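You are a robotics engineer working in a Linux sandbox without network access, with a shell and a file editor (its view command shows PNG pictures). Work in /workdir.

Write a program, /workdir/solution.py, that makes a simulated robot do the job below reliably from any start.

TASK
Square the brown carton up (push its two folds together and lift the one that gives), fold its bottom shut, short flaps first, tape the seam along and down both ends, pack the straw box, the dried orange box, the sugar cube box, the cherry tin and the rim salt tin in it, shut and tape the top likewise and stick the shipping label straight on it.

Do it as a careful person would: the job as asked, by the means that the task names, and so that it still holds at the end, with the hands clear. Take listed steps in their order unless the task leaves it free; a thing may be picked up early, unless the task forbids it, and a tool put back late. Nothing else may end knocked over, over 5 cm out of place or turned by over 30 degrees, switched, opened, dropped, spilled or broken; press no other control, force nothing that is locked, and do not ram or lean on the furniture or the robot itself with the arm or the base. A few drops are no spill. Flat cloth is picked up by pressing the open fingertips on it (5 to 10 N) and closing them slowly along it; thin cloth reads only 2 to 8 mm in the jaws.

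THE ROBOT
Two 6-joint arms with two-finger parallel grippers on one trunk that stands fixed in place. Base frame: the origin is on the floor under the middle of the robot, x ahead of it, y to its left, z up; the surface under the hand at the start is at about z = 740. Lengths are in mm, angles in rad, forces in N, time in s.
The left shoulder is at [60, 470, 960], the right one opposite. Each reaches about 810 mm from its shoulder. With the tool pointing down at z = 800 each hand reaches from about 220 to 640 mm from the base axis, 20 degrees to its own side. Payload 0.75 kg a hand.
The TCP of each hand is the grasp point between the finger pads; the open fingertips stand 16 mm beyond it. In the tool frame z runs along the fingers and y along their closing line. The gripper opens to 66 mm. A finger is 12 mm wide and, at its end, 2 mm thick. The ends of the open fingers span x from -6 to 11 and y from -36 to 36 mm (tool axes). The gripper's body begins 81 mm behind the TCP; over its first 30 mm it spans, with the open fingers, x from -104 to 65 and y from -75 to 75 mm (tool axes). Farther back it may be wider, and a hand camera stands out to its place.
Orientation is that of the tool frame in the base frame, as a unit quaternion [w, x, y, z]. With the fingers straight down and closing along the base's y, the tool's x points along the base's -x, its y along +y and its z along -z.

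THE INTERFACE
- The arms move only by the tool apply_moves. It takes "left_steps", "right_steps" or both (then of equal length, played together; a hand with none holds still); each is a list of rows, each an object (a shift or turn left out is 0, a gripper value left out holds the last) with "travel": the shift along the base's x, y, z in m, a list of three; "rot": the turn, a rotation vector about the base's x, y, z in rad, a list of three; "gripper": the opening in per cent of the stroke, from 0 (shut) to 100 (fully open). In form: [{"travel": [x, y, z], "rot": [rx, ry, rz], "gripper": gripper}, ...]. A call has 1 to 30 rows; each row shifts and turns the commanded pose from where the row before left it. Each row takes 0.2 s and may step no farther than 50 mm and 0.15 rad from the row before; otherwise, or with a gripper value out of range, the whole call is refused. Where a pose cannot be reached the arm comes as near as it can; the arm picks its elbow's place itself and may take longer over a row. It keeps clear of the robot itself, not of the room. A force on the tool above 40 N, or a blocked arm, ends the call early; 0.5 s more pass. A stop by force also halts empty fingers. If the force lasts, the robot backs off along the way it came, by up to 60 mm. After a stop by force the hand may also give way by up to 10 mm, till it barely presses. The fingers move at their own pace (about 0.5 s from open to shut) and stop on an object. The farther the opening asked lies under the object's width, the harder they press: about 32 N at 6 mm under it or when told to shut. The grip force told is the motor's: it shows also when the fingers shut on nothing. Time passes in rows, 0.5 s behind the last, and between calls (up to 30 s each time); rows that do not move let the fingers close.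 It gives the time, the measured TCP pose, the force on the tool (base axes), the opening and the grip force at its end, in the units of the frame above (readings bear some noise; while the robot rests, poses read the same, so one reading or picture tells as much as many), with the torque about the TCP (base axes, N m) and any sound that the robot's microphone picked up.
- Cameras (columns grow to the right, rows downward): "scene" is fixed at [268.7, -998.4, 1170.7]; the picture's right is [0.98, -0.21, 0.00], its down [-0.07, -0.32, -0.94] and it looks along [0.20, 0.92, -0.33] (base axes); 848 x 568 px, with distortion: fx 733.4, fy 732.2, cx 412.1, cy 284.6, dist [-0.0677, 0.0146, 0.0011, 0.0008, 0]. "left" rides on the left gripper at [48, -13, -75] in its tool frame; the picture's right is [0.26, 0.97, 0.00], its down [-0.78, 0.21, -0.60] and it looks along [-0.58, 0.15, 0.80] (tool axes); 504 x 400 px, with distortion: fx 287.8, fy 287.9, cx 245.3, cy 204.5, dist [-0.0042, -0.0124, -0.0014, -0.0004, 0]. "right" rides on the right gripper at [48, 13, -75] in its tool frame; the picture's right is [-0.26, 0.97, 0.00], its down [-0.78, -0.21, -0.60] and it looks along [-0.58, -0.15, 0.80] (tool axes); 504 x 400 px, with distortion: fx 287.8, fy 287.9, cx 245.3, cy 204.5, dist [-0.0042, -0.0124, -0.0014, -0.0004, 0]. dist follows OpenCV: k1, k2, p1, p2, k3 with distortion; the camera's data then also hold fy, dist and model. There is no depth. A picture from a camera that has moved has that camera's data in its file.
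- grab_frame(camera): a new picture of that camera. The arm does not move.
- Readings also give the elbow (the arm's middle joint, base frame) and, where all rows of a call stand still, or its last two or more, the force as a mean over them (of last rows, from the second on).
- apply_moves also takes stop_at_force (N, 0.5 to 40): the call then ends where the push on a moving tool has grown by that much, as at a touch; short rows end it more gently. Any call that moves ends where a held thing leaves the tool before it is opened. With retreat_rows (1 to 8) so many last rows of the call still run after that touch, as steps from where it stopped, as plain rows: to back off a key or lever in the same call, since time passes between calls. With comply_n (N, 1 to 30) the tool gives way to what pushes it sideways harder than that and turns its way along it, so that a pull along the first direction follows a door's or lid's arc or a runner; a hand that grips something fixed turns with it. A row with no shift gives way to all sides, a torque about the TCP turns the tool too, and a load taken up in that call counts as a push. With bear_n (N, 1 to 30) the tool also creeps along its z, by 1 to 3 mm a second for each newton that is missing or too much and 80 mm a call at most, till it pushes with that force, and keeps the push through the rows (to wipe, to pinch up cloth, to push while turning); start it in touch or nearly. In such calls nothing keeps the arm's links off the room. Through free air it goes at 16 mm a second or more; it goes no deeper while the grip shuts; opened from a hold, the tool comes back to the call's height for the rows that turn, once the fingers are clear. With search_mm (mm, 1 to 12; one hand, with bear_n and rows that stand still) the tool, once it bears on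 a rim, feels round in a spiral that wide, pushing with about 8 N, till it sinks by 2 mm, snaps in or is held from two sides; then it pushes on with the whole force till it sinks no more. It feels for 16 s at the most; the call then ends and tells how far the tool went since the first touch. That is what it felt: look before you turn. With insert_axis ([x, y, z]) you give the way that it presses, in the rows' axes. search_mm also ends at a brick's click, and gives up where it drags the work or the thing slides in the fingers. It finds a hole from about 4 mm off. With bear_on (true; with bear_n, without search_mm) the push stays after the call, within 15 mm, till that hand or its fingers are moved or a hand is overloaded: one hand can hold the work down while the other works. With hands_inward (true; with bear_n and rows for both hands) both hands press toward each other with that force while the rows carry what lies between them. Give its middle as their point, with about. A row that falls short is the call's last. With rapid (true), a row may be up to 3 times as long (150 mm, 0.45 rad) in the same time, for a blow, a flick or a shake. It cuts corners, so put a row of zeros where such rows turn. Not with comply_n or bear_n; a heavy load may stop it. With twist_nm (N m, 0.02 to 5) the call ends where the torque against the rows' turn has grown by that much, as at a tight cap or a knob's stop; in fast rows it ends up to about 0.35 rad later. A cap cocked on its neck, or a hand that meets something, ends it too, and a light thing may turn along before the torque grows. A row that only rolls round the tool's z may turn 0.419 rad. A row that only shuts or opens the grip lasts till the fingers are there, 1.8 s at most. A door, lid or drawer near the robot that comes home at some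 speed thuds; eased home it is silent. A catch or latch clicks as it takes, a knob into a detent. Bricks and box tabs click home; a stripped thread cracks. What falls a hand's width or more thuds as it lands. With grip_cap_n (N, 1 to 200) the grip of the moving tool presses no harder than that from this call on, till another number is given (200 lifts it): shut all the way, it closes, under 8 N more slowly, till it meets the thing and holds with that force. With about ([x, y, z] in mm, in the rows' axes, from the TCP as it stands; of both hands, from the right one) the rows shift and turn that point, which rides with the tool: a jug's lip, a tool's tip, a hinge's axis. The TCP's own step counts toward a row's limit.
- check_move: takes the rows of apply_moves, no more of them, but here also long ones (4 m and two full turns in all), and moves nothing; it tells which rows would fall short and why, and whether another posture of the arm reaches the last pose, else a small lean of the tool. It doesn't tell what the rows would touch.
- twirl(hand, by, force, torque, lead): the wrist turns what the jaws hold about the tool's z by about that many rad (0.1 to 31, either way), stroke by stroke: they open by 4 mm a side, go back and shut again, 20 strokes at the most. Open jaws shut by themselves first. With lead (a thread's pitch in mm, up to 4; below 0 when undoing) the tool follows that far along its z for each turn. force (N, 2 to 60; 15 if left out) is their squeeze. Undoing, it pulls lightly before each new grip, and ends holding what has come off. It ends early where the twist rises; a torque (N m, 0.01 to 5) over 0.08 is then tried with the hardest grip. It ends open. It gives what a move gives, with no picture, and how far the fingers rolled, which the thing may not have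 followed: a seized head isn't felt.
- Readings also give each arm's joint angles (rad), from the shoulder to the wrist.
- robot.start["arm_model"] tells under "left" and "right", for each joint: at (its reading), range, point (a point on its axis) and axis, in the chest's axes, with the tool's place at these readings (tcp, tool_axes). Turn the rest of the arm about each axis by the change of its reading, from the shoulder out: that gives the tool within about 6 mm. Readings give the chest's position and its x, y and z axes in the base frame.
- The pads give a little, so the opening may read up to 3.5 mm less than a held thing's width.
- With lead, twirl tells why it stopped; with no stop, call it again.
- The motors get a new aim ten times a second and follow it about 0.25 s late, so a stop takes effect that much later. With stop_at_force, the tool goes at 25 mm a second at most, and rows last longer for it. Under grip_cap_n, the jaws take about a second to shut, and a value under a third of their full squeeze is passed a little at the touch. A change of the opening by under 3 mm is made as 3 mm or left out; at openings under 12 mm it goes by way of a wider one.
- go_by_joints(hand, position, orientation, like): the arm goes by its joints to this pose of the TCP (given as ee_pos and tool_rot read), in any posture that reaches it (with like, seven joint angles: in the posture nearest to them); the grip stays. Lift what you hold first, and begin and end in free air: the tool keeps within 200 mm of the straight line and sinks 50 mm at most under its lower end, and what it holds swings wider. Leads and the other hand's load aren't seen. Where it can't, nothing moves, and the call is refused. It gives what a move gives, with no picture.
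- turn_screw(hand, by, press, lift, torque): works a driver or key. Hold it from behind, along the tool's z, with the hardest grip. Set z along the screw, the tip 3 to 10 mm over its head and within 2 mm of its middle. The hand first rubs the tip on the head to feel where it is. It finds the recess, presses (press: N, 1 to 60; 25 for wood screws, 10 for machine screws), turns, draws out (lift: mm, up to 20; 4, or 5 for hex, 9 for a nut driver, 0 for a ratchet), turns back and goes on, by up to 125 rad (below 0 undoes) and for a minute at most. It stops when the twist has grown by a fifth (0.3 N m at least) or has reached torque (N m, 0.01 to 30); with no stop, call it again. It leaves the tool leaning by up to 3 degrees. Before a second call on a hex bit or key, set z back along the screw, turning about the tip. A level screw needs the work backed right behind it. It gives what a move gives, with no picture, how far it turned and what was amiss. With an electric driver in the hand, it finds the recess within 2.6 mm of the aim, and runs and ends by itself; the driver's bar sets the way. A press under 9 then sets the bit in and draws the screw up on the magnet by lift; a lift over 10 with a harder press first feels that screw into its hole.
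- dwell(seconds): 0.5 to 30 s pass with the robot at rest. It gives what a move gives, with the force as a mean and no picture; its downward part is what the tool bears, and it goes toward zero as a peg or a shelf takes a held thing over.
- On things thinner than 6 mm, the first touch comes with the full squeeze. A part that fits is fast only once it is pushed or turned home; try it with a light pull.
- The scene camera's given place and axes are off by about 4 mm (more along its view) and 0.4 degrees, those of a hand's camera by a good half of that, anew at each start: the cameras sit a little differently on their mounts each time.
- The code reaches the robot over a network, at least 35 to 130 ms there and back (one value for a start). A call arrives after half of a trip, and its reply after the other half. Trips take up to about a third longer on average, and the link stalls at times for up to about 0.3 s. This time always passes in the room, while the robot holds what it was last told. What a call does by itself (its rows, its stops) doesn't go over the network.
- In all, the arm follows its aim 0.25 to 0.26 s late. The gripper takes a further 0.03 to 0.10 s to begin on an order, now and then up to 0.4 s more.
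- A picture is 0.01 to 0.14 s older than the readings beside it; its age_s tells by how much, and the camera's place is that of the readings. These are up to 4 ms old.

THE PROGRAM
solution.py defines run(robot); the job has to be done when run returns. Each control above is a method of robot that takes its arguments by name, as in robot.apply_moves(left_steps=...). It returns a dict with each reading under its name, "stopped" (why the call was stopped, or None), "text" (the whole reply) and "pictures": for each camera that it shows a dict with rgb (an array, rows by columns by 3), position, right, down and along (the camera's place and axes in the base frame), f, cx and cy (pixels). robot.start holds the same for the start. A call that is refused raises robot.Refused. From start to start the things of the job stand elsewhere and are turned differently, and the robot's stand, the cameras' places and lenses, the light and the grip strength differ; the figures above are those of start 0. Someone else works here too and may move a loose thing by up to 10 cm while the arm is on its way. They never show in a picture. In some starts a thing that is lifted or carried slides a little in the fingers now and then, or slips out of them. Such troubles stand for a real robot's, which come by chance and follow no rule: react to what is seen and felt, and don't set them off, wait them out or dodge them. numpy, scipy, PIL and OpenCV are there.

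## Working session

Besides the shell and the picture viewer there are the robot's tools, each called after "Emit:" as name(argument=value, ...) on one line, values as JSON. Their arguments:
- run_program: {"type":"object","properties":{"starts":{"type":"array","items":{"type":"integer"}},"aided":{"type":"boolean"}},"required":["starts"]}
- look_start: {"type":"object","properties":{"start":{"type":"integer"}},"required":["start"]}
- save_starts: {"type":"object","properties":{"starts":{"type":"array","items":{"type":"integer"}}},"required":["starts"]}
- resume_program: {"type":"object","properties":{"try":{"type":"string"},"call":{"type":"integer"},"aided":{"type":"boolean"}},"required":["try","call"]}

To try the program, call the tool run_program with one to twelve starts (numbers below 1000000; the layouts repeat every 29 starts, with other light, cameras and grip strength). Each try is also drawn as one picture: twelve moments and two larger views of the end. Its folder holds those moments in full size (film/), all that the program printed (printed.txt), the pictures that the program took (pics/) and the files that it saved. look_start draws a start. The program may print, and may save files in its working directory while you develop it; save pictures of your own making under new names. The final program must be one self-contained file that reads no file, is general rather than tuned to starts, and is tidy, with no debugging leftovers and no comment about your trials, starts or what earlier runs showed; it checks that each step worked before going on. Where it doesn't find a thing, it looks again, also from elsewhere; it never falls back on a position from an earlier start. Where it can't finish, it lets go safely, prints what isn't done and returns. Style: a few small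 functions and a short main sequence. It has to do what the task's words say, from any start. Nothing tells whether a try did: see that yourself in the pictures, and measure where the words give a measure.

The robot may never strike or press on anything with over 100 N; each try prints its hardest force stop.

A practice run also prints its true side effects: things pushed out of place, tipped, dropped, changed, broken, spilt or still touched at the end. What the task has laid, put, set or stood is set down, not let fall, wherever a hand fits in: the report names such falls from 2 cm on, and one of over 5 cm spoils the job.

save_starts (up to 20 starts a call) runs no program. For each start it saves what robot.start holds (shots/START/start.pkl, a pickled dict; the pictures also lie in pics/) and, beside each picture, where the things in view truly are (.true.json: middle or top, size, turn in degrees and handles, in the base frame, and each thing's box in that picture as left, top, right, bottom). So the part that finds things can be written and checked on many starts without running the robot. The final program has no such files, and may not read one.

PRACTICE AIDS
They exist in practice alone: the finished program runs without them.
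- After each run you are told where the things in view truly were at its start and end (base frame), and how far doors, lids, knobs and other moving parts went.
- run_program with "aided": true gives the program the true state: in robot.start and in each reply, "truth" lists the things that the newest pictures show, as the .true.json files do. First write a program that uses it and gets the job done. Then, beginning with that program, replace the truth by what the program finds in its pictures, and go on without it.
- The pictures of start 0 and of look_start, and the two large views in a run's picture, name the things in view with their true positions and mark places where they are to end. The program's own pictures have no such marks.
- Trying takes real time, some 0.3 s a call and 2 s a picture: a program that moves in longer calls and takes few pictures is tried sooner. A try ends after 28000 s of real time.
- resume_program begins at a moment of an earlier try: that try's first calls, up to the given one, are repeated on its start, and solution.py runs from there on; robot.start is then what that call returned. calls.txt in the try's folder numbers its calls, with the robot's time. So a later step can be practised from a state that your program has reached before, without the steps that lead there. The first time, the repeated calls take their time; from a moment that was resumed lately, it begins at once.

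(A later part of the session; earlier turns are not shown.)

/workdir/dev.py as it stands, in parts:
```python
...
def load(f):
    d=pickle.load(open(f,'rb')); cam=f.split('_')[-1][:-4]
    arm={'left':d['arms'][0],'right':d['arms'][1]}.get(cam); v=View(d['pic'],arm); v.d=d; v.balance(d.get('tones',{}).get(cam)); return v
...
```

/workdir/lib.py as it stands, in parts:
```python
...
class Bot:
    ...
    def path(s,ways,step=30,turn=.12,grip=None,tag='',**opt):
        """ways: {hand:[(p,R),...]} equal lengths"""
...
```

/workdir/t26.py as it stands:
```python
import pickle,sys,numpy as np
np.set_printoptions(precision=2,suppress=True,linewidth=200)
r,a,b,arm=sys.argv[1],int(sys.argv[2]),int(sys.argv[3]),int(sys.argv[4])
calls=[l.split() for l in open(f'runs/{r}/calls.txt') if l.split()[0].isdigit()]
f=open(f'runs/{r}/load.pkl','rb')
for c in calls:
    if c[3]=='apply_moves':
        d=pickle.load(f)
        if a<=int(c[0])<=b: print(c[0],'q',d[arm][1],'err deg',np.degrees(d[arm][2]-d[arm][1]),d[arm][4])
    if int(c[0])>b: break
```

```bash
cd /workdir && python3 t26.py 108_start125 470 482 0; echo; python3 t26.py 108_start125 470 482 1; echo; python3 t26.py 108_start125 521 530 0; echo;  python3 t26.py 108_start125 521 530 1; sed -n 1,200p dev.py
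```

```text
470 q [ 0.51  0.76  0.84  0.54  1.23 -1.11] err deg [  0.56   5.46 -20.96   1.62  11.78   7.02] [-15.4   8.6  -3.4]
471 q [0.42 0.38 1.23 0.67 1.61 0.06] err deg [ 0.11 -0.25 -5.42  1.88 -0.32  7.64] [11.9 -6.7  2.9]
474 q [0.57 0.39 1.4  0.31 1.16 2.1 ] err deg [ 2.48  1.48 -9.78 -7.71  8.86 10.  ] [-10.2   8.1  -2.1]
475 q [0.57 0.43 1.5  0.33 1.03 2.05] err deg [ 2.6  -0.12 -7.9  -8.76  7.66 11.42] [ 2.3 -2.3  4.9]
476 q [0.57 0.43 1.5  0.33 1.03 2.05] err deg [ 1.16 -0.12  0.98 -2.75 -0.88  3.92] [ 8.  -6.2 -0.4]
477 q [0.57 0.43 1.5  0.33 1.03 2.05] err deg [ 0.36 -0.12  0.75 -0.46 -1.28  0.94] [-3.9  1.6 -3.9]
478 q [0.57 0.43 1.5  0.33 1.03 2.05] err deg [-0.04 -0.12  0.29  0.23 -0.53 -0.15] [-3.9  0.6 -5. ]
479 q [0.69 0.74 1.3  0.33 0.88 2.14] err deg [ 1.26 -1.34 -5.74 -4.59  6.41 10.56] [ 4.9 -6.   6.6]
481 q [0.71 0.62 0.92 0.25 1.36 2.32] err deg [  1.07   9.17 -28.29  -3.53  17.6    8.08] [-12.8  10.7  -7.1]
482 q [0.4  0.38 1.23 0.67 1.62 0.04] err deg [-1.22 -0.35 -4.24  4.07 -1.13  5.98] [12.4 -5.5  2.8]

470 q [0.54 0.5  1.03 0.68 1.59 0.2 ] err deg [-0.05  0.35 -0.27  0.24  0.12 -0.01] [1.2 0.1 0.1]
471 q [0.38 0.36 1.26 0.67 1.62 0.02] err deg [-0.38 -0.7   0.31  0.23  0.57 -0.24] [11.2  5.5  1.7]
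474 q [0.52 0.46 1.28 0.33 1.25 1.95] err deg [-0.08 -0.51  0.38 -0.36  0.25 -0.27] [3.7 1.2 3.9]
475 q [0.52 0.51 1.38 0.35 1.12 1.9 ] err deg [-0.08 -0.43 -0.1  -0.37  0.88 -0.44] [2.5 2.  3.7]
476 q [0.52 0.51 1.38 0.35 1.12 1.9 ] err deg [-0.08 -0.03  0.31  0.43 -0.15 -0.44] [ 1.1 -0.3  4.5]
477 q [0.52 0.51 1.38 0.35 1.12 1.9 ] err deg [-0.08  0.08  0.13  0.03  0.19  0.25] [-11.   -6.1  -1.8]
478 q [0.52 0.51 1.38 0.35 1.12 1.9 ] err deg [-0.08  0.08  0.02 -0.14 -0.15  0.25] [-9.1 -5.3  0. ]
479 q [0.66 0.78 1.23 0.35 0.96 1.99] err deg [ 0.33 -1.96 -0.16  0.54  0.02 -0.7 ] [ 5.7  7.6 17.3]
481 q [0.68 0.67 0.83 0.28 1.44 2.18] err deg [ 0.08 -0.41 -0.74 -0.26  0.71  0.09] [-9.4 -9.  -4.7]
482 q [0.4  0.38 1.23 0.67 1.62 0.04] err deg [-0.3  -0.43  0.11 -0.08  0.36 -0.27] [11.6  5.7  2.1]

522 q [0.59 0.41 1.37 0.3  1.17 2.11] err deg [ 0.27  0.62  3.33 -0.16 -2.84 -2.4 ] [ 2.6 -0.2  4.5]
523 q [0.59 0.45 1.47 0.33 1.03 2.06] err deg [ 0.44  0.59  3.25 -0.42 -2.8  -1.72] [ 2.4 -1.6  3. ]
524 q [0.59 0.45 1.47 0.33 1.03 2.06] err deg [ 0.15  0.36  1.82  0.15 -1.71 -1.31] [-1.4  0.5 -6.1]
525 q [0.59 0.45 1.47 0.33 1.03 2.06] err deg [ 0.04  0.07  0.16 -0.37 -0.1   0.06] [-1.1  0.2 -5.9]
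526 q [0.59 0.45 1.47 0.33 1.03 2.06] err deg [-0.02  0.07 -0.24 -0.25  0.07  0.35] [ 0.2 -0.6 -4.2]
527 q [0.71 0.76 1.27 0.32 0.9  2.15] err deg [ 0.89  0.3   2.01  0.97 -2.57 -1.79] [  6.7 -11.7   7.4]
529 q [0.73 0.65 0.86 0.25 1.39 2.33] err deg [ 0.6   0.18  2.97 -0.49 -2.58 -1.49] [-5.1  5.8 -4.9]
530 q [0.43 0.38 1.22 0.67 1.6  0.06] err deg [ 0.32  0.5   3.02 -0.27 -2.54 -1.64] [11.7 -6.8  1.2]

522 q [0.51 0.42 1.34 0.33 1.23 1.94] err deg [ 0.15  0.13  0.14 -0.   -0.08 -0.15] [1.5 0.  3.3]
523 q [0.51 0.47 1.44 0.35 1.1  1.89] err deg [ 0.15 -0.01 -0.13  0.01  0.27  0.2 ] [2.5 1.1 4.5]
524 q [0.51 0.47 1.44 0.35 1.1  1.89] err deg [-0.08  0.16 -0.13  0.13  0.27 -0.37] [1.3 0.3 3.8]
525 q [0.51 0.47 1.44 0.35 1.1  1.89] err deg [-0.19  0.27 -0.13  0.13  0.27 -0.37] [-0.2  0.1  1.4]
526 q [0.51 0.47 1.44 0.35 1.1  1.89] err deg [ 0.15  0.1   0.22 -0.22 -0.48  0.32] [ 7.4  2.6 -1.9]
527 q [0.65 0.74 1.3  0.36 0.92 1.98] err deg [ 0.17 -0.49  0.08  0.47 -0.29 -0.51] [3.2 5.4 6.2]
529 q [0.67 0.61 0.93 0.29 1.4  2.17] err deg [ 0.24 -0.53  1.12 -0.34 -0.63  0.06] [-1.4 -1.4 -6.3]
530 q [0.38 0.35 1.27 0.67 1.62 0.02] err deg [-0.15 -0.08  0.09  0.26  0.01 -0.2 ] [10.2  4.1  1.4]
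import pickle,sys,os
from core import *
np.set_printoptions(suppress=True,linewidth=200,precision=2)
class DevRig(Rig):
    n=0; verbose=True
    def __init__(s,robot):
        s.truth={}; s.mem={}; s.states={}; super().__init__(robot)
    def take(s,r):
        s.seen=[]
        for t in r.get('truth') or []: s.truth[t['name']]=t; s.seen.append(t['name'])
        return super().take(r)
    def call(s,control,**k):
        r=super().call(control,**k); s.n+=1
        if control=='apply_moves':
            with open('load.pkl','ab') as f: pickle.dump([(a.name,a.q,a.true_joints(a.read),a.slack,s.force(a),np.array(r[a.name+'_wrist_torque'])) for a in s.arms],f)
        extra=[l for l in r['text'].split('\n') if not l.startswith(('stops so far','left_','right_','time_s','chest','left joints','right joints','pictures','truth'))]
        if extra and control!='grab_frame': print(f'  #{s.n} >>',extra)
        return r
    def show(s,tag='',*arms):
        for a in arms or s.arms:
            t,g=a.tool,a.goal
            print(f"#{s.n} {tag} {a.name[0]} p{np.round(t[:3,3]).astype(int)} e{np.round(t[:3,3]-g[:3,3],1)} er{np.round(np.degrees(rotvec(t[:3,:3]@g[:3,:3].T)),1)} F{np.round(s.force(a)).astype(int)} w{s.width(a)} q{np.round(a.read,1)}")
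    def snap(s,cam='scene',tag=''):
        cam=getattr(cam,'name',cam)
        r=s.call('grab_frame',camera=cam); p=r['pictures'][cam]; name=f'p_{s.n:03d}{tag}_{cam}'
        cv2.imwrite(name+'.png',p['rgb'][:,:,::-1])
        pickle.dump(dict(pic=p,truth=r.get('truth'),r={k:v for k,v in s.reply.items() if k not in('pictures','truth')},arms=s.arms,tones=s.tones),open(name+'.pkl','wb'))
        return p
    def look(s,arm=None,tag=''):
        name=arm.name if arm else 'scene'
        view=View(s.snap(name,tag),arm); s.tones.setdefault(name,view.balance(s.tones.get(name))); return view
    def angles(s,tag=''):
        import io,contextlib
        b=io.StringIO()
        with contextlib.redirect_stdout(b): s._angles('')
        l=b.getvalue().split(' ',1)[1].strip(); print(f'#{s.n} {tag}',l if l!=getattr(s,'_last','') else '='); s._last=l
    def _angles(s,tag=''):
        t=s.truth; c=t.get('brown carton',{}); i=t.get('brown carton inside',{})
        short=lambda k:''.join(w[0] if w not in('back','bottom') else {'back':'k','bottom':'B'}[w] for w in k.split()[2:]).replace('tf','T').replace('Bf','B')
        print(f'#{s.n} {tag}','front' ,c.get('centre') if 'brown carton' in s.seen else None,c.get('yaw'),c.get('tilt'),'in',i.get('top'),i.get('yaw'),' '.join(f"{short(k)}={t[k]['now']:.{1 if 'wall' in k else 0}f}" for k in sorted(s.seen) if 'now' in t[k] and 'carton' in k and abs(t[k]['now'])>.9 and 'back wall' not in k))
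    def item(s,it,tag,arm=None,grip=None):
        t=s.truth.get({'tape gun':'red tape gun'}.get(it.name,it.name),{}); fresh='' if t.get('name') in s.seen else 'STALE'
        out=f"#{s.n} {it.name[:6]} {tag} true {t.get('centre')} {t.get('yaw')} tilt {t.get('tilt')} {fresh}"
        if tag=='seen': out+=f" est {np.round(it.dbg[1],1)} score {it.dbg[0]:.2f} m {it.dbg[2]:.2f}"
        if arm: out+=f" w {s.width(arm)} e {np.round(arm.tool[:3,3]-arm.goal[:3,3],1)} F {np.round(s.force(arm))}"
        if grip is not None: out+=f" held {np.round(apply(arm.tool@inverse(grip),Z*it.size[2]/2),1)}"
        print(out)
    def lab(s,tag):
        t=s.truth['shipping label']; print(f'#{s.n} label {tag}',t['centre'],t['yaw'],'tilt',t['tilt'],t['foot_top_z'],{k:v for k,v in t.items() if k not in('name','centre','size','yaw','tilt','foot_top_z','box')} if tag=='dabbed' else '','' if 'shipping label' in s.seen else 'STALE','e',np.round(s.right.tool[:3,3]-s.right.goal[:3,3]),'F',np.round(s.force(s.right)),np.round(s.force(s.left)))
    def where(s,C,square=0,flaps=()):
        print(f'#{s.n} located',np.round(C[:3,3],1),round(bearing(C[:3,0])-90,1),'sq',round(square,1),np.round(flaps),'m',round(s.dbg[1],2),end=' | '); s.angles()
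    def mark(s,name):
        while name in s.states: name+='2'
        d={k:v for k,v in s.__dict__.items() if k not in('robot','reply','states')}
        s.states[name]=pickle.dumps(d); pickle.dump(s.states,open('marks.pkl','wb')); print(f'== mark {name} at call {s.n}')
    @classmethod
    def resume(cls,robot,run,name):
        s=cls.__new__(cls); s.states=pickle.load(open(f'/workdir/runs/{run}/marks.pkl','rb'))
        s.__dict__.update(pickle.loads(s.states[name])); s.robot=robot; s.heard=''
        s.states={k:s.states[k] for k in list(s.states)[:list(s.states).index(name)+1]}
        for a in s.arms: a.adrift=getattr(a,'adrift',False); a.load=np.pad(a.load,(0,6-len(a.load)))
        s.take(robot.start); pickle.dump(s.states,open('marks.pkl','wb')); return s
DOWN=turn(Y,180)
def cal0(rig):
    rig.left.offset=np.radians([0.53,-0.1,0.1,-0.14,-2.0,0.3]); rig.left.mount=vec(3.8,1.4,-3.6,*np.radians([.19,-.43,0]))
    rig.right.offset=np.radians([1.48,0.0,-0.02,-3.08,-1.0,1.97]); rig.right.mount=vec(-1.9,-.2,2.5,*np.radians([-.25,-.15,0]))
    for a in rig.arms: rig.resync(a)
def viewpose(arm,eye,at,down):
    return pose(eye,axes_from(np.array(at,float)-eye,y=np.array(down,float)))@inverse(arm.camera)
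def load(f):
    d=pickle.load(open(f,'rb')); cam=f.split('_')[-1][:-4]
    arm={'left':d['arms'][0],'right':d['arms'][1]}.get(cam); v=View(d['pic'],arm); v.d=d; v.balance(d.get('tones',{}).get(cam)); return v
def ortho(v,frame,ur,vr,s=3,grid=20,gamma=.55):
    """picture of the xy plane of frame; x to the right, y up"""
    u=np.arange(ur[0],ur[1],1/s); w=np.arange(vr[1],vr[0],-1/s); U,V=np.meshgrid(u,w)
    uv=v.project(apply(frame,np.stack([U,V,0*U],-1))).astype(np.float32)
    im=cv2.remap(v.rgb[:,:,::-1],uv[...,0],uv[...,1],cv2.INTER_CUBIC); im=np.clip(255*(im/255.)**gamma,0,255).astype(np.uint8); o=im.copy()
    for a in range(int(np.ceil(ur[0]/grid))*grid,ur[1],grid):
        c=int((a-ur[0])*s); cv2.line(o,(c,0),(c,9999),(0,255,0),1); cv2.putText(im,str(a),(c+2,12),0,.4,(0,255,255),1)
    for a in range(int(np.ceil(vr[0]/grid))*grid,vr[1],grid):
        c=int((vr[1]-a)*s); cv2.line(o,(0,c),(9999,c),(0,255,0),1); cv2.putText(im,str(a),(2,c-2),0,.4,(0,255,255),1)
    return cv2.addWeighted(im,.75,o,.25,0)

def overlay(v,parts,colours=None,size=200,pad=14,reach=3):
    marks,at,n=outline(v,parts,spacing=4)
    if len(at)<5: return None
    c=(at.min(0)+at.max(0))/2; r=np.ptp(at,axis=0).max()/2+pad; s=size/2/r
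    M=np.array([[s,0,size/2-s*c[0]],[0,s,size/2-s*c[1]]]); im=cv2.warpAffine(v.rgb[:,:,::-1],M,(size,size),flags=cv2.INTER_CUBIC)
    im=np.clip(255*(im/255.)**.7,0,255).astype(np.uint8); P=lambda p:tuple(np.round(M@np.r_[p,1]).astype(int).tolist())
    if colours:
        f,e=find_steps(*colours(v),at,n,reach)
        for p in e[f]: cv2.circle(im,P(p),1,(255,0,0),-1)
    for p in at: cv2.circle(im,P(p),0,(0,255,0),-1)
    return im
def sheet(ims,cols,name='/workdir/v/m.png'):
    ims=[i for i in ims if i is not None]; ims+=[ims[0]*0]*(-len(ims)%cols)
    cv2.imwrite(name,np.vstack([np.hstack(ims[k:k+cols]) for k in range(0,len(ims),cols)]))
```

```bash
cd /workdir && python3 t26.py 108_start125 440 473 0; sed -n 176,184p runs/108_start125/log.txt | cut -c1-220; sed -n 455,472p runs/108_start125/calls.txt | tr '\n' ';'
```

```text
440 q [-0.13  0.73  1.38 -0.18  0.84 -2.47] err deg [ 0.15 -0.08  0.07 -0.3   0.39  0.28] [-10.8  -2.6   2.6]
441 q [-0.13  0.73  1.38 -0.18  0.84 -2.47] err deg [ 0.03  0.03  0.01 -0.13 -0.18  0.28] [-8.6 -1.3  2.1]
442 q [-0.14  0.81  1.34 -0.18  0.79 -2.47] err deg [-0.08 -0.29  0.01  0.15  0.13 -0.04] [-11.7  -2.1   3.1]
443 q [-0.14  0.81  1.34 -0.18  0.79 -2.47] err deg [-0.14 -0.17  0.01  0.03 -0.56 -0.04] [-2.7 -0.2  2.3]
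444 q [-0.14  0.81  1.34 -0.18  0.79 -2.47] err deg [ 0.03 -0.    0.01 -0.2  -0.28 -0.16] [-7.1  0.2  1.3]
445 q [-0.14  0.81  1.34 -0.18  0.79 -2.47] err deg [ 0.03  0.11  0.01 -0.08 -0.05 -0.16] [-5.1 -0.2  3.5]
446 q [-0.14  0.79  1.34 -0.18  0.81 -2.47] err deg [ 0.15  0.42  0.03 -0.28 -0.07  0.13] [ 4.2  0.7 -5.1]
447 q [-0.14  0.56  1.02 -0.13  1.36 -2.57] err deg [ 0.15 -0.35  0.75  0.23 -0.43 -0.5 ] [-1.5  0.  -5.7]
448 q [ 0.81  0.73  0.66 -0.    1.75  0.71] err deg [-0.03  0.23 -0.58  0.2   0.26 -0.16] [-7.   6.8 -2.7]
449 q [ 0.81  0.74  0.88 -0.    1.52  0.71] err deg [-0.03 -0.2   0.43  0.2  -0.15 -0.05] [ 2.4 -2.5  3.6]
450 q [ 0.84  1.    0.8  -0.09  1.76  0.79] err deg [-0.17 -0.02 -0.04  0.13 -0.04 -0.23] [-11.8  14.4  -0.3]
451 q [ 0.84  1.06  0.82 -0.09  1.69  0.8 ] err deg [ 0.06 -0.26  0.3  -0.21  0.02  0.18] [1.9 0.1 0.8]
452 q [ 0.84  1.06  0.82 -0.09  1.69  0.8 ] err deg [ 0.06 -0.09  0.3   0.02  0.02  0.06] [0.1 0.1 3.2]
453 q [ 0.81  0.73  0.66 -0.    1.75  0.71] err deg [-0.21 -0.69  1.13  0.2  -0.94 -0.28] [-10.9  11.6  -7.1]
454 q [0.65 0.38 1.22 0.49 1.5  1.12] err deg [ 0.21  0.17 -0.19 -0.24  0.09  0.36] [11.1 -8.4  3.7]
456 q [ 0.25  0.28  1.38  0.65  1.67 -0.11] err deg [-0.28 -0.1   0.5   0.15 -0.2   0.05] [12.1 -3.9  2.4]
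459 q [ 0.95  0.08  1.93 -0.64  0.81  1.23] err deg [-0.19 -0.15  0.32  0.28 -0.17 -0.45] [ 6.2 -8.8  0. ]
460 q [ 0.95  0.2   2.03 -0.81  0.64  1.46] err deg [-0.36 -1.8  -0.06 -0.11  0.04  0.06] [ 0.7  2.6 16.8]
461 q [ 0.95  0.2   2.03 -0.81  0.64  1.46] err deg [-0.36 -1.8  -0.06 -0.34 -0.24  0.34] [-1.4  9.8 27.5]
462 q [ 0.95  0.2   2.03 -0.81  0.64  1.46] err deg [-0.19 -1.68 -0.06 -0.51  0.16  0.74] [-4.7 17.6 34.8]
463 q [ 0.95  0.2   2.03 -0.81  0.64  1.46] err deg [-0.3  -1.68 -0.06 -0.34  0.04  0.74] [-0.1  2.2 11.3]
464 q [ 0.95  0.2   2.03 -0.81  0.64  1.46] err deg [-0.08 -1.85 -0.06 -0.62 -0.64  0.06] [-0.9 -0.3 12.1]
465 q [ 0.51  0.81  0.99  0.59  1.06 -1.22] err deg [ -2.08   4.6  -13.74   3.48  10.63   5.72] [-19.3   9.4  -6.3]
466 q [ 0.51  0.81  0.99  0.59  1.06 -1.22] err deg [-1.16  1.96 -6.98  1.07  6.67  0.5 ] [19.  -9.8 -1.6]
467 q [ 0.51  0.81  0.99  0.59  1.06 -1.22] err deg [-0.48 -2.34  1.67  0.38 -0.37 -1.5 ] [16.8 -8.1  1.8]
468 q [ 0.51  0.81  0.99  0.59  1.06 -1.22] err deg [-0.36 -2.63  2.24  0.27 -0.95 -1.67] [ 6.8  0.1 13.2]
469 q [ 0.51  0.81  0.99  0.59  1.06 -1.22] err deg [-0.36 -2.63  2.13  0.27 -0.83 -1.39] [-6.8  3.7 -0.9]
470 q [ 0.51  0.76  0.84  0.54  1.23 -1.11] err deg [  0.56   5.46 -20.96   1.62  11.78   7.02] [-15.4   8.6  -3.4]
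471 q [0.42 0.38 1.23 0.67 1.61 0.06] err deg [ 0.11 -0.25 -5.42  1.88 -0.32  7.64] [11.9 -6.7  2.9]
#439 rim sa seen true [607.0, 576.0, 754.0] 11.0 tilt 0  est [603.1 575.   -2.7] score 0.40 m 0.78
#445 rim sa gripped true [607.0, 576.0, 754.0] 12.0 tilt 0  w 52.4 e [-0.2 -0.1 -1. ] F [-5. -0.  4.] held [602.9 574.8 753. ]
#447 rim sa lifted true [606.0, 575.0, 979.0] 11.0 tilt 0  w 51.8 e [-0.9 -2.3 -1. ] F [-2.  0. -6.] held [602.2 572.6 978. ]
#450 rim sa over true [401.0, 113.0, 821.0] 149.0 tilt 20  w 51.1 e [0.9 0.5 0.2] F [-12.  14.  -0.]
#451 rim sa down true [399.0, 114.0, 781.0] 150.0 tilt 21  w 51.1 e [-0.3  0.6  1.3] F [2. 0. 1.]
#453 rim sa left true [399.0, 118.0, 761.0] 147.0 tilt 0  w 65.2 e [0.8 1.  0.7] F [-11.  12.  -7.]
  inside rim salt tin 0.032
== mark filled at call 455
taping (np.float64(426.40390471141825), 0, 63) 0.12627945843141675
455 838.9 s grab_frame;456 841.9 s apply_moves;457 841.9 s grab_frame;458 842.0 s grab_frame;459 846.4 s apply_moves;460 847.6 s apply_moves;461 848.4 s apply_moves;462 849.2 s apply_moves;463 850.5 s apply_moves;464 851.5 s apply_moves;465 858.3 s apply_moves;466 859.1 s apply_moves;467 859.9 s apply_moves;468 860.9 s apply_moves;469 862.7 s apply_moves;470 863.9 s apply_moves;471 866.9 s apply_moves;472 867.1 s grab_frame;
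```

```bash
cd /workdir && python3 -c "
import pickle,glob,sys
sys.path.insert(0,'.')
import dev
for f in sorted(glob.glob('runs/108_start125/p_*.pkl')):
    n=int(f.split('p_')[-1][:3])
    if n in (170,184,457,472,667):
        d=pickle.load(open(f,'rb')); print(f); print('\n'.join(l[:260] for l in d['r']['text'].split('\n') if not l.startswith(('truth','left_','right_','chest'))))
print([k for k in d['r']])
"
```

```text
runs/108_start125/p_170_left.pkl
time_s: 341.3
left joints allow a turn about the tool's z of: [3.316, -2.793]
right joints allow a turn about the tool's z of: [2.618, -3.316]
runs/108_start125/p_184_left.pkl
time_s: 360.7
left joints allow a turn about the tool's z of: [3.316, -2.793]
right joints allow a turn about the tool's z of: [2.618, -3.316]
stops so far: 1, the hardest at 40 N
runs/108_start125/p_457_left.pkl
time_s: 841.9
left joints allow a turn about the tool's z of: [2.793, -3.142]
right joints allow a turn about the tool's z of: [2.793, -3.316]
stops so far: 1, the hardest at 40 N
runs/108_start125/p_472_left.pkl
time_s: 866.9
left joints allow a turn about the tool's z of: [3.142, -2.793]
right joints allow a turn about the tool's z of: [2.967, -3.142]
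stops so far: 1, the hardest at 40 N
runs/108_start125/p_667_left.pkl
time_s: 1206.1
left joints allow a turn about the tool's z of: [2.967, -2.967]
right joints allow a turn about the tool's z of: [2.793, -3.142]
stops so far: 4, the hardest at 40 N
['stopped', 'text', 'time_s', 'left_ee_pos', 'left_tool_rot', 'left_force', 'left_wrist_torque', 'left_grip_width', 'left_gripper_force', 'left_joint angles', 'left_elbow', 'right_ee_pos', 'right_tool_rot', 'right_force', 'right_wrist_torque', 'right_grip_width', 'right_gripper_force', 'right_joint angles', 'right_elbow', "left joints allow a turn about the tool's z of", "right joints allow a turn about the tool's z of", 'chest position', 'chest axes', 'stops so far']
```

```bash
cd /workdir && for f in runs/10[0-8]_*/log.txt; do grep -B1 -E ">> .*stopped" $f | grep -v "^--" | paste - - | sed -E 's/the force on the tool passed its limit at//; s/\(the readings.*//; s/; the commanded.*//; s/front.*#/#/' | awk -v f=${f:5:12} '{print f, substr($0,1,70), "...", substr($0,length($0)-70)}' ; done | cut -c1-190 | head -70
```

```text
103_start96/ #91 sugar  gripped true [498.0, 435.0, 755.0] 97.0 tilt 0  w 50.4 e [- ... ]	  #93 >> ['stopped in row 5 (left hand): the held thing left the tool
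104_start100 #430 rim sa gripped true [448.0, 400.0, 754.0] 39.0 tilt 0  w 52.7 e [ ... 	  #432 >> ['stopped in row 7 (left hand): the held thing left the tool
104_start100 #558 gripped gun [539.0, -323.0, 769.0] -6.0 0 740.0 grip at [-48.6 -1 ...  #559 >> ['stopped in row 12 (right hand): the held thing left the tool
104_start93/ #125  r p[ 454 -154  949] e[ 9.   1.3 25.1] er[ 2.2 -2.7 -1.1] F[-8 -8 ...   1.7  0.5  0.8 -2.5]	  #126 >> ['stopped in row 3 (right hand):  45 N 
104_start93/ #287 nose down gun [580.0, -414.0, 846.0] -7.0 34 736.0 grip at [-58.6 ...  [-0.13  0.83 -2.82] 	  #289 >> ['stopped in row 6 (right hand):  50 N 
104_start93/ #295 nose down gun [582.0, -414.0, 845.0] -6.0 34 736.0 grip at [-58.8 ...  [-0.13  0.83 -2.83] 	  #297 >> ['stopped in row 6 (right hand):  45 N 
104_start93/ #303 nose down gun [582.0, -413.0, 846.0] -6.0 34 735.0 grip at [-59.1 ...  [-0.13  0.83 -2.82] 	  #305 >> ['stopped in row 6 (right hand):  51 N 
104_start93/ #311 nose down gun [581.0, -417.0, 845.0] -6.0 33 735.0 grip at [-59.3 ...  [-0.13  0.83 -2.83] 	  #313 >> ['stopped in row 6 (right hand):  50 N 
104_start97/ #322 straw  seen true [324.0, 382.0, 753.0] 137.0 tilt 0  est [311.7 3 ... 2.8] score 0.85 m 0.82	  #324 >> ['stopped in row 3 (left hand):  50 N 
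104_start99/ #236 gripped gun [543.0, -403.0, 769.0] -8.0 0 740.0 grip at [-49.4 -1 ...   #237 >> ['stopped in row 9 (right hand): the held thing left the tool
104_start99/ #283 nose down gun [578.0, -413.0, 847.0] -15.0 34 736.0 grip at [-54. ...  [-0.13  0.82 -2.73] 	  #285 >> ['stopped in row 7 (right hand):  49 N 
104_start99/ #291 nose down gun [580.0, -416.0, 839.0] -16.0 31 736.0 grip at [-59. ...  [-0.13  0.83 -2.74] 	  #293 >> ['stopped in row 7 (right hand):  45 N 
104_start99/ #299 nose down gun [579.0, -416.0, 838.0] -16.0 30 735.0 grip at [-58. ...  [-0.13  0.83 -2.74] 	  #301 >> ['stopped in row 7 (right hand):  46 N 
108_start125 #171 located [460.5 -10.  877. ] 3.5 sq 90.1 [ 0 78  0 78] m 0.83 | #1 ...  78] m 0.83 | #171  =	  #175 >> ['stopped in row 1 (right hand):  40 N 
108_start125 #639 to [148  27  55] beta 44 roller 150 29 across 4 psi 52 F 3 -2 e [ ... #639  =	  #643 >> ['heard: rip', 'stopped in row 4 (right hand):  40 N 
108_start125   #644 >> ['stopped in row 4 (right hand):  40 N  ...   #644 >> ['stopped in row 4 (right hand):  40 N 
108_start125   #645 >> ['stopped in row 4 (right hand):  40 N  ...   #645 >> ['stopped in row 4 (right hand):  40 N 
108_start128 #407 cherry gripped true [425.0, 319.0, 760.0] 55.0 tilt 0  w 51.1 e [ ... 	  #409 >> ['stopped in row 7 (left hand): the held thing left the tool
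108_start128 #455 cherry gripped true [428.0, 316.0, 760.0] 45.0 tilt 0  w 51.1 e [ ... 	  #457 >> ['stopped in row 4 (left hand): the held thing left the tool
108_start133 #322 to [156 -35  38] beta 47 roller 177 -25 across 9 psi 29 F -9 -14  ... [-3.  2.  5.] #322  =	  #323 >> ['stopped in row 3 (right hand):  40 N 
108_start133 #429 to [156 -35  38] beta 50 roller 170 -25 across -0 psi 31 F -9 -12 ... 429  =	  #430 >> ['heard: snap', 'stopped in row 3 (right hand):  40 N 
```

```bash
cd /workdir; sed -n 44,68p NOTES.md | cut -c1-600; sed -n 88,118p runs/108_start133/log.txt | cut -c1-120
```

```text
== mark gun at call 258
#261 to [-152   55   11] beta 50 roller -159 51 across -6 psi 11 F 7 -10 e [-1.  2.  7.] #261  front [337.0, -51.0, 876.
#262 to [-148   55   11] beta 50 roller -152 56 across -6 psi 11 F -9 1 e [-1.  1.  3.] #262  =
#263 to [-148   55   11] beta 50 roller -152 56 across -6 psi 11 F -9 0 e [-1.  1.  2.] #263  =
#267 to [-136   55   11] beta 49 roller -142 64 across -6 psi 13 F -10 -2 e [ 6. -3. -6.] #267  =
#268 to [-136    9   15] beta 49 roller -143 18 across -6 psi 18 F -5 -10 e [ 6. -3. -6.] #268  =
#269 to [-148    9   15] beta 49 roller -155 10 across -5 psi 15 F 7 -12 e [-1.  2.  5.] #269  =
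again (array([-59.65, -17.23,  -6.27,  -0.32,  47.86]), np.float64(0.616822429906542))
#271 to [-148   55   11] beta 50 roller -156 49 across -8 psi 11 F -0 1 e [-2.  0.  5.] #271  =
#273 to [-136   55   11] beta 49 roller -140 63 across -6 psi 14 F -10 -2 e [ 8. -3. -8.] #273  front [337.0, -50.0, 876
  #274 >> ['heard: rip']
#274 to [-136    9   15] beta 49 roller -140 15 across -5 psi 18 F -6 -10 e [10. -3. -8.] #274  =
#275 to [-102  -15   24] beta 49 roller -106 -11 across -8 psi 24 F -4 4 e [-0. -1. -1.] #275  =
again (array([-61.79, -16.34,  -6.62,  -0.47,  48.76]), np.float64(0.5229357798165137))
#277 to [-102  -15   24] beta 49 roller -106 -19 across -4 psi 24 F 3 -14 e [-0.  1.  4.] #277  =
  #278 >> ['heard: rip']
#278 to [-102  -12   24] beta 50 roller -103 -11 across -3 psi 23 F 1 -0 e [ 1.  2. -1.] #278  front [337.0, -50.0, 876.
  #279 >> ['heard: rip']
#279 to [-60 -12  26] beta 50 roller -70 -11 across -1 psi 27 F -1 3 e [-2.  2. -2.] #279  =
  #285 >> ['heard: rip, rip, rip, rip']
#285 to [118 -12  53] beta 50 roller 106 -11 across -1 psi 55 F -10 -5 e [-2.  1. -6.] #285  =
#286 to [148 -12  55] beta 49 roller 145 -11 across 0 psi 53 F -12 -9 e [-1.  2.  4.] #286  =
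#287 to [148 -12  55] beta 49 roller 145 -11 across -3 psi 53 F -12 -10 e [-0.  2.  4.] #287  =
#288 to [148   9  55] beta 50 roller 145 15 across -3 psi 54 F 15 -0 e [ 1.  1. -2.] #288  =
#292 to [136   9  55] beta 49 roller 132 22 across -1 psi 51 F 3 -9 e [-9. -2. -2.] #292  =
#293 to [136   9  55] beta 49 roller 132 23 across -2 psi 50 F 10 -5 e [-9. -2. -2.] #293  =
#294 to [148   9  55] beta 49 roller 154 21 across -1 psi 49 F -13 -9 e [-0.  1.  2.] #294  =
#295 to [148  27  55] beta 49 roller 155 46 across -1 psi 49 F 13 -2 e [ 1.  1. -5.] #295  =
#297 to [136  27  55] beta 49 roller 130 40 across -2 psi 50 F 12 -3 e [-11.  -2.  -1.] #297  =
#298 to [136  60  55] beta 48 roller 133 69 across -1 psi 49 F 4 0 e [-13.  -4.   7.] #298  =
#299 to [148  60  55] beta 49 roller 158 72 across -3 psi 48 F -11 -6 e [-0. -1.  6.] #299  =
```

```bash
cd /workdir && awk '/mark gun22 /,/mark taped2/' runs/108_start133/log.txt | grep -v "^  tape\|back gun\|nose down\|lying gun\|let go\|tape g seen\|gripped gun\|tight gun\|lifted gun\|hanging gun" | cut -c1-105 | sed 's/ #[0-9]*  .*//' | awk '/to \[118/{p=1} /rips/{p=0} p||/again|in hand|Trying/' ; sed -n '/^def gun_in_hand/,/^def /p' see.py; cat gun.py | sed -n 1,60p
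```

```text
again (array([-55.5 , -17.83,  -7.2 ,   0.17,  48.11]), np.float64(0.6095238095238096))
again (array([-58.08, -18.66,  -7.91,   0.09,  47.48]), np.float64(0.6509433962264151))
again (array([-56.62, -19.81,  -6.96,   2.58,  45.87]), np.float64(0.5238095238095238))
#754 to [118 -12  53] beta 48 roller 101 -12 across -3 psi 58 F -8 -1 e [ 2.  1. -8.]
#755 to [148 -12  55] beta 47 roller 139 -12 across -2 psi 56 F -10 -5 e [3. 2. 2.]
#756 to [148 -12  55] beta 47 roller 139 -13 across -3 psi 56 F -10 -5 e [3. 1. 3.]
#757 to [148   9  55] beta 48 roller 140 9 across -4 psi 56 F 2 -0 e [3. 1. 3.]
  #759 >> ['heard: snap, rip']
#759 to [136   9  55] beta 46 roller 132 27 across 0 psi 51 F 7 -8 e [-3. -1. -3.]
#760 to [136   9  55] beta 46 roller 134 28 across 0 psi 51 F 8 -8 e [-3. -1. -3.]
#761 to [148   9  55] beta 45 roller 152 23 across 3 psi 51 F -11 -4 e [ 2. -0.  3.]
#762 to [148  27  55] beta 45 roller 156 45 across 4 psi 49 F 2 -0 e [2. 1. 2.]
  #766 >> ['heard: rip']
#766 to [136  27  55] beta 45 roller 134 47 across 6 psi 51 F 15 -7 e [-4. -1. -4.]
  #767 >> ['heard: snap, rip']
#767 to [136  60  55] beta 44 roller 135 75 across 9 psi 50 F 6 1 e [-5. -0.  3.]
  #768 >> ['heard: snap']
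#768 to [156 -35  38] beta 44 roller 163 -19 across 9 psi 34 F 0 -10 e [-1.  0. -3.]
Trying again, as the tape does not cover the seam and both ends.
in hand (array([-52.42, -17.48,  -5.81,  -0.47,  48.18]), np.float64(0.6237623762376238))
again (array([-53.09, -17.25,  -6.38,  -0.4 ,  49.89]), np.float64(0.5142857142857142))
#861 to [118 -12  53] beta 50 roller 106 -11 across -0 psi 55 F -9 -0 e [-1. -1. -4.]
#862 to [148 -12  55] beta 49 roller 146 -12 across -2 psi 53 F -11 -6 e [ 0. -2.  5.]
#863 to [148 -12  55] beta 49 roller 146 -12 across -2 psi 53 F -11 -6 e [ 0. -2.  4.]
#864 to [148   9  55] beta 49 roller 145 10 across -1 psi 53 F 1 -0 e [ 0. -1.  4.]
#866 to [136   9  55] beta 49 roller 132 26 across 1 psi 50 F 14 -5 e [-8. -3. -4.]
#867 to [136   9  55] beta 49 roller 132 25 across 1 psi 50 F 13 -6 e [-9. -3. -4.]
#868 to [148   9  55] beta 49 roller 155 23 across -3 psi 49 F -7 -4 e [-1. -2.  2.]
#869 to [148  27  55] beta 50 roller 155 42 across -2 psi 49 F 1 0 e [-0. -1.  1.]
#873 to [136  27  55] beta 49 roller 133 43 across 0 psi 49 F 8 -8 e [-10.  -3.  -2.]
  #874 >> ['heard: snap, rip']
#874 to [136  60  55] beta 49 roller 132 70 across -1 psi 49 F 5 2 e [-10.  -4.   5.]
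#875 to [148  60  55] beta 49 roller 157 72 across -2 psi 48 F -5 -2 e [-0. -2.  4.]
#876 to [148   9  55] beta 49 roller 156 28 across -1 psi 49 F 0 -10 e [ 0. -2. -3.]
  #880 >> ['heard: snap, rip']
#880 to [136   9  55] beta 49 roller 133 24 across 0 psi 49 F 17 -6 e [-10.  -4.  -0.]
#881 to [136   9  55] beta 49 roller 131 22 across 0 psi 50 F 6 -8 e [-10.  -4.  -0.]
#882 to [148   9  55] beta 49 roller 156 20 across -0 psi 48 F -11 -4 e [-0. -1.  5.]
#883 to [148  27  55] beta 49 roller 158 40 across 1 psi 48 F 2 -1 e [ 0. -1.  5.]
  #887 >> ['heard: rip']
#887 to [136  27  55] beta 49 roller 133 46 across 4 psi 49 F 14 -8 e [-10.  -2.  -4.]
  #888 >> ['heard: snap, rip']
#888 to [136  60  55] beta 49 roller 133 72 across 2 psi 49 F 8 2 e [-10.  -2.   4.]
  #889 >> ['heard: snap']
#889 to [156 -35  38] beta 49 roller 168 -22 across -2 psi 31 F 1 -9 e [-2. -4. -1.]
Trying again, as the tape does not cover the seam and both ends.
in hand (array([-58.69, -17.55,  -4.64,  -0.25,  48.74]), np.float64(0.6355140186915887))
again (array([-60.66, -17.31,  -5.27,  -0.38,  49.63]), np.float64(0.5504587155963303))
#985 to [118 -12  53] beta 50 roller 101 -11 across -2 psi 56 F -10 -1 e [ 0.  0. -5.]
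#986 to [148 -12  55] beta 51 roller 140 -8 across -6 psi 54 F -11 -6 e [ 0. -0.  6.]
#987 to [148 -12  55] beta 51 roller 143 -7 across -5 psi 53 F -11 -5 e [ 0. -0.  5.]
#988 to [148   9  55] beta 51 roller 140 12 across -5 psi 54 F -0 -0 e [-0.  1.  6.]
  #992 >> ['heard: rip']
#992 to [136   9  55] beta 52 roller 132 32 across -9 psi 49 F 14 -6 e [-6. -1. -5.]
#993 to [136   9  55] beta 52 roller 132 32 across -9 psi 49 F 14 -6 e [-7. -1. -5.]
#994 to [148   9  55] beta 52 roller 150 26 across -11 psi 49 F -9 -4 e [-0. -0.  1.]
#995 to [148  27  55] beta 52 roller 154 45 across -9 psi 48 F 0 -0 e [-0.  0.  3.]
  #997 >> ['heard: rip']
#997 to [136  27  55] beta 52 roller 130 50 across -7 psi 50 F 11 -8 e [-7. -2. -5.]
  #998 >> ['heard: snap, rip']
#998 to [136  60  55] beta 52 roller 130 74 across -11 psi 50 F 7 0 e [-7. -2.  2.]
  #999 >> ['heard: snap']
#999 to [156 -35  38] beta 52 roller 164 -16 across -10 psi 32 F 1 -10 e [-2. -0. -3.]
def gun_in_hand(rig):
    """The pose of the hand on the gun, from the amber roll and from the red handle beyond the fingers, which mirror it."""
    view = rig.look(rig.right)
    red, amber = ramp(-view.green, 0.12, 0.3), ramp(view.warm + view.green, 0.55, 0.9)
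    beyond = np.arange(len(red))[:, None] < 0.35 * len(red)

    def grip(x):
        return pose(x[:3], turn(Z, x[3]) @ turn(Y, -x[4]) @ turn(X, 180))

    x, matched = fit([(view, (red * beyond, (1 - red) * beyond), slice(1)), (view, (amber, 1 - amber), slice(1, 2))],
                     lambda x: apply(view.tool @ inverse(grip(x)), GUN_PARTS),
                     vec(-53, -16, -3, 0, 46), vec(8, 1, 4, 1, 10), (30, 15, 8, 4, 4))
    rig.dbg = x, matched
    if matched < 0.25 or not 25 < x[4] < 62:
        raise Failed("the tape gun does not sit well in the hand")
    return grip(x)


def label_at(rig, expected, pivot, droop):
from dev import *
from steps import *
ROLLER=vec(142,-50,0)
def gun_at(roller,s,psi):
    u=-Z*cos(psi)-s*sin(psi); w=np.cross(Z,s)
    return pose(roller,axes_from(w,x=u))@pose(-ROLLER)
def gs(g,tag=''):
    t=g.truth['red tape gun']; R=g.right
    print(g.n,tag,'gun',t['centre'],t['yaw'],t['tilt'],'in hand',np.round(apply(inverse(R.tool),np.array([t['centre'],t['handles'][0]])+(4,-2,0))).tolist() if 'red tape gun' in g.seen else None,{k:g.truth[k] for k in g.seen if 'tape' in k and 'gun' not in k})
def held(g):
    T=g.truth['red tape gun']; p=apply(inverse(g.right.tool),np.array([T['centre'],T['handles'][0]])+(4,-2,0)); d=p[0]-p[1]
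    beta=np.degrees(np.arctan2(d[2],d[0])); w=unit(np.cross(d,-Y)); u=turn(w,-np.degrees(np.arctan2(17,93.5)))@unit(d)
    return inverse(pose(p[0],np.column_stack([u,np.cross(w,u),w]))),beta
def dense(key,step=25):
    out=[key[0]]
    for a,b in zip(key,key[1:]):
        a,b=np.array(a,float),np.array(b,float); n=int(np.ceil(max(np.linalg.norm((b-a)[:2]),abs(b-a)[2]*3.3)/step))
        out+=[a+(b-a)*(i+1)/n for i in range(n)]
    return out
class Tp:
    def __init__(t,g,c,h):
        t.g,t.c,t.s=g,vec(*c),level(h+90); t.known=set(g.truth); t.H,_=held(g)
    def P(t,a,z,psi,x=0): return gun_at(t.c+t.s*a+Z*z+np.cross(Z,t.s)*x,t.s,psi)@t.H
    def rip(t): return 'heard: rip' in t.g.reply['text']
    def rep(t,tag,ang=True):
        g=t.g; R=g.right; h,b=held(g); r=apply(R.tool@inverse(h),ROLLER)-t.c; F=g.force(R); u=(R.tool@inverse(h))[:3,0]
        print(f'#{g.n} {tag} beta {b:.0f} roller along {r@t.s:.0f} across {r@np.cross(Z,t.s):.0f} z {r[2]:.0f} psi {np.degrees(np.arctan2(-u@t.s,-u[2])):.0f} F {F@t.s:.0f} {F[2]:.0f}',{k:g.truth[k] for k in g.seen if k not in t.known} or '',end=' ')
        g.angles() if ang else print()
def _gun(g,tag=''):
    T=g.truth['red tape gun']; H,b=held(g); R=g.right
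    print(f'#{g.n} {tag} gun',T['centre'],T['yaw'],T['tilt'],T['foot_top_z'][0],'grip at',np.round(H[:3,3],1),f'beta {b:.1f} w {g.width(R)} F',g.reply['right_gripper_force'],'e',np.round(R.tool[:3,3]-R.goal[:3,3]),np.round(R.read[3:],2),'' if 'red tape gun' in g.seen else 'STALE')
DevRig.gun=_gun
def true_gun(g):
    T=g.truth['red tape gun']; return pose(np.array(T['centre'])+(4,-2,0),turn(Z,T['yaw']))
def _tp(g,C,stage):
    R=g.right; h,b=held(g); G=inverse(C)@R.tool@inverse(h); r=apply(G,ROLLER); u=G[:3,0]; F=g.force(R)@C[:3,:3]
    e=(R.tool[:3,3]-R.goal[:3,3])@C[:3,:3]
    print(f'#{g.n} to {np.round(stage).astype(int)} beta {b:.0f} roller {r[0]:.0f} {ON_BOTTOM-r[2]:.0f} across {r[1]:.0f} psi {np.degrees(np.arctan2(-u[0],-u[2])):.0f} F {F[0]:.0f} {F[2]:.0f} e {np.round(e)}',end=' '); g.angles()
DevRig.tp=_tp
def logged(f):
    import contextlib,traceback
    def run(robot):
        with open('log.txt','w',buffering=1) as o, contextlib.redirect_stdout(o):
            try: f(robot); print('DONE')
            except Failed as e: print('FAILED',e); cv2.imwrite('p_999_scene.png',robot.grab_frame(camera='scene')['pictures']['scene']['rgb'][:,:,::-1])
            except Exception: print('FAILED',traceback.format_exc()[-900:])
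        L=open('log.txt').read().split('\n'); print('\n'.join(l[:110] for l in L if l.startswith(('Trying','FAILED','Stopped','The carton','label off'))), [l[8:] for l in L if l.startswith('== mark')][-1:])
    return run
```

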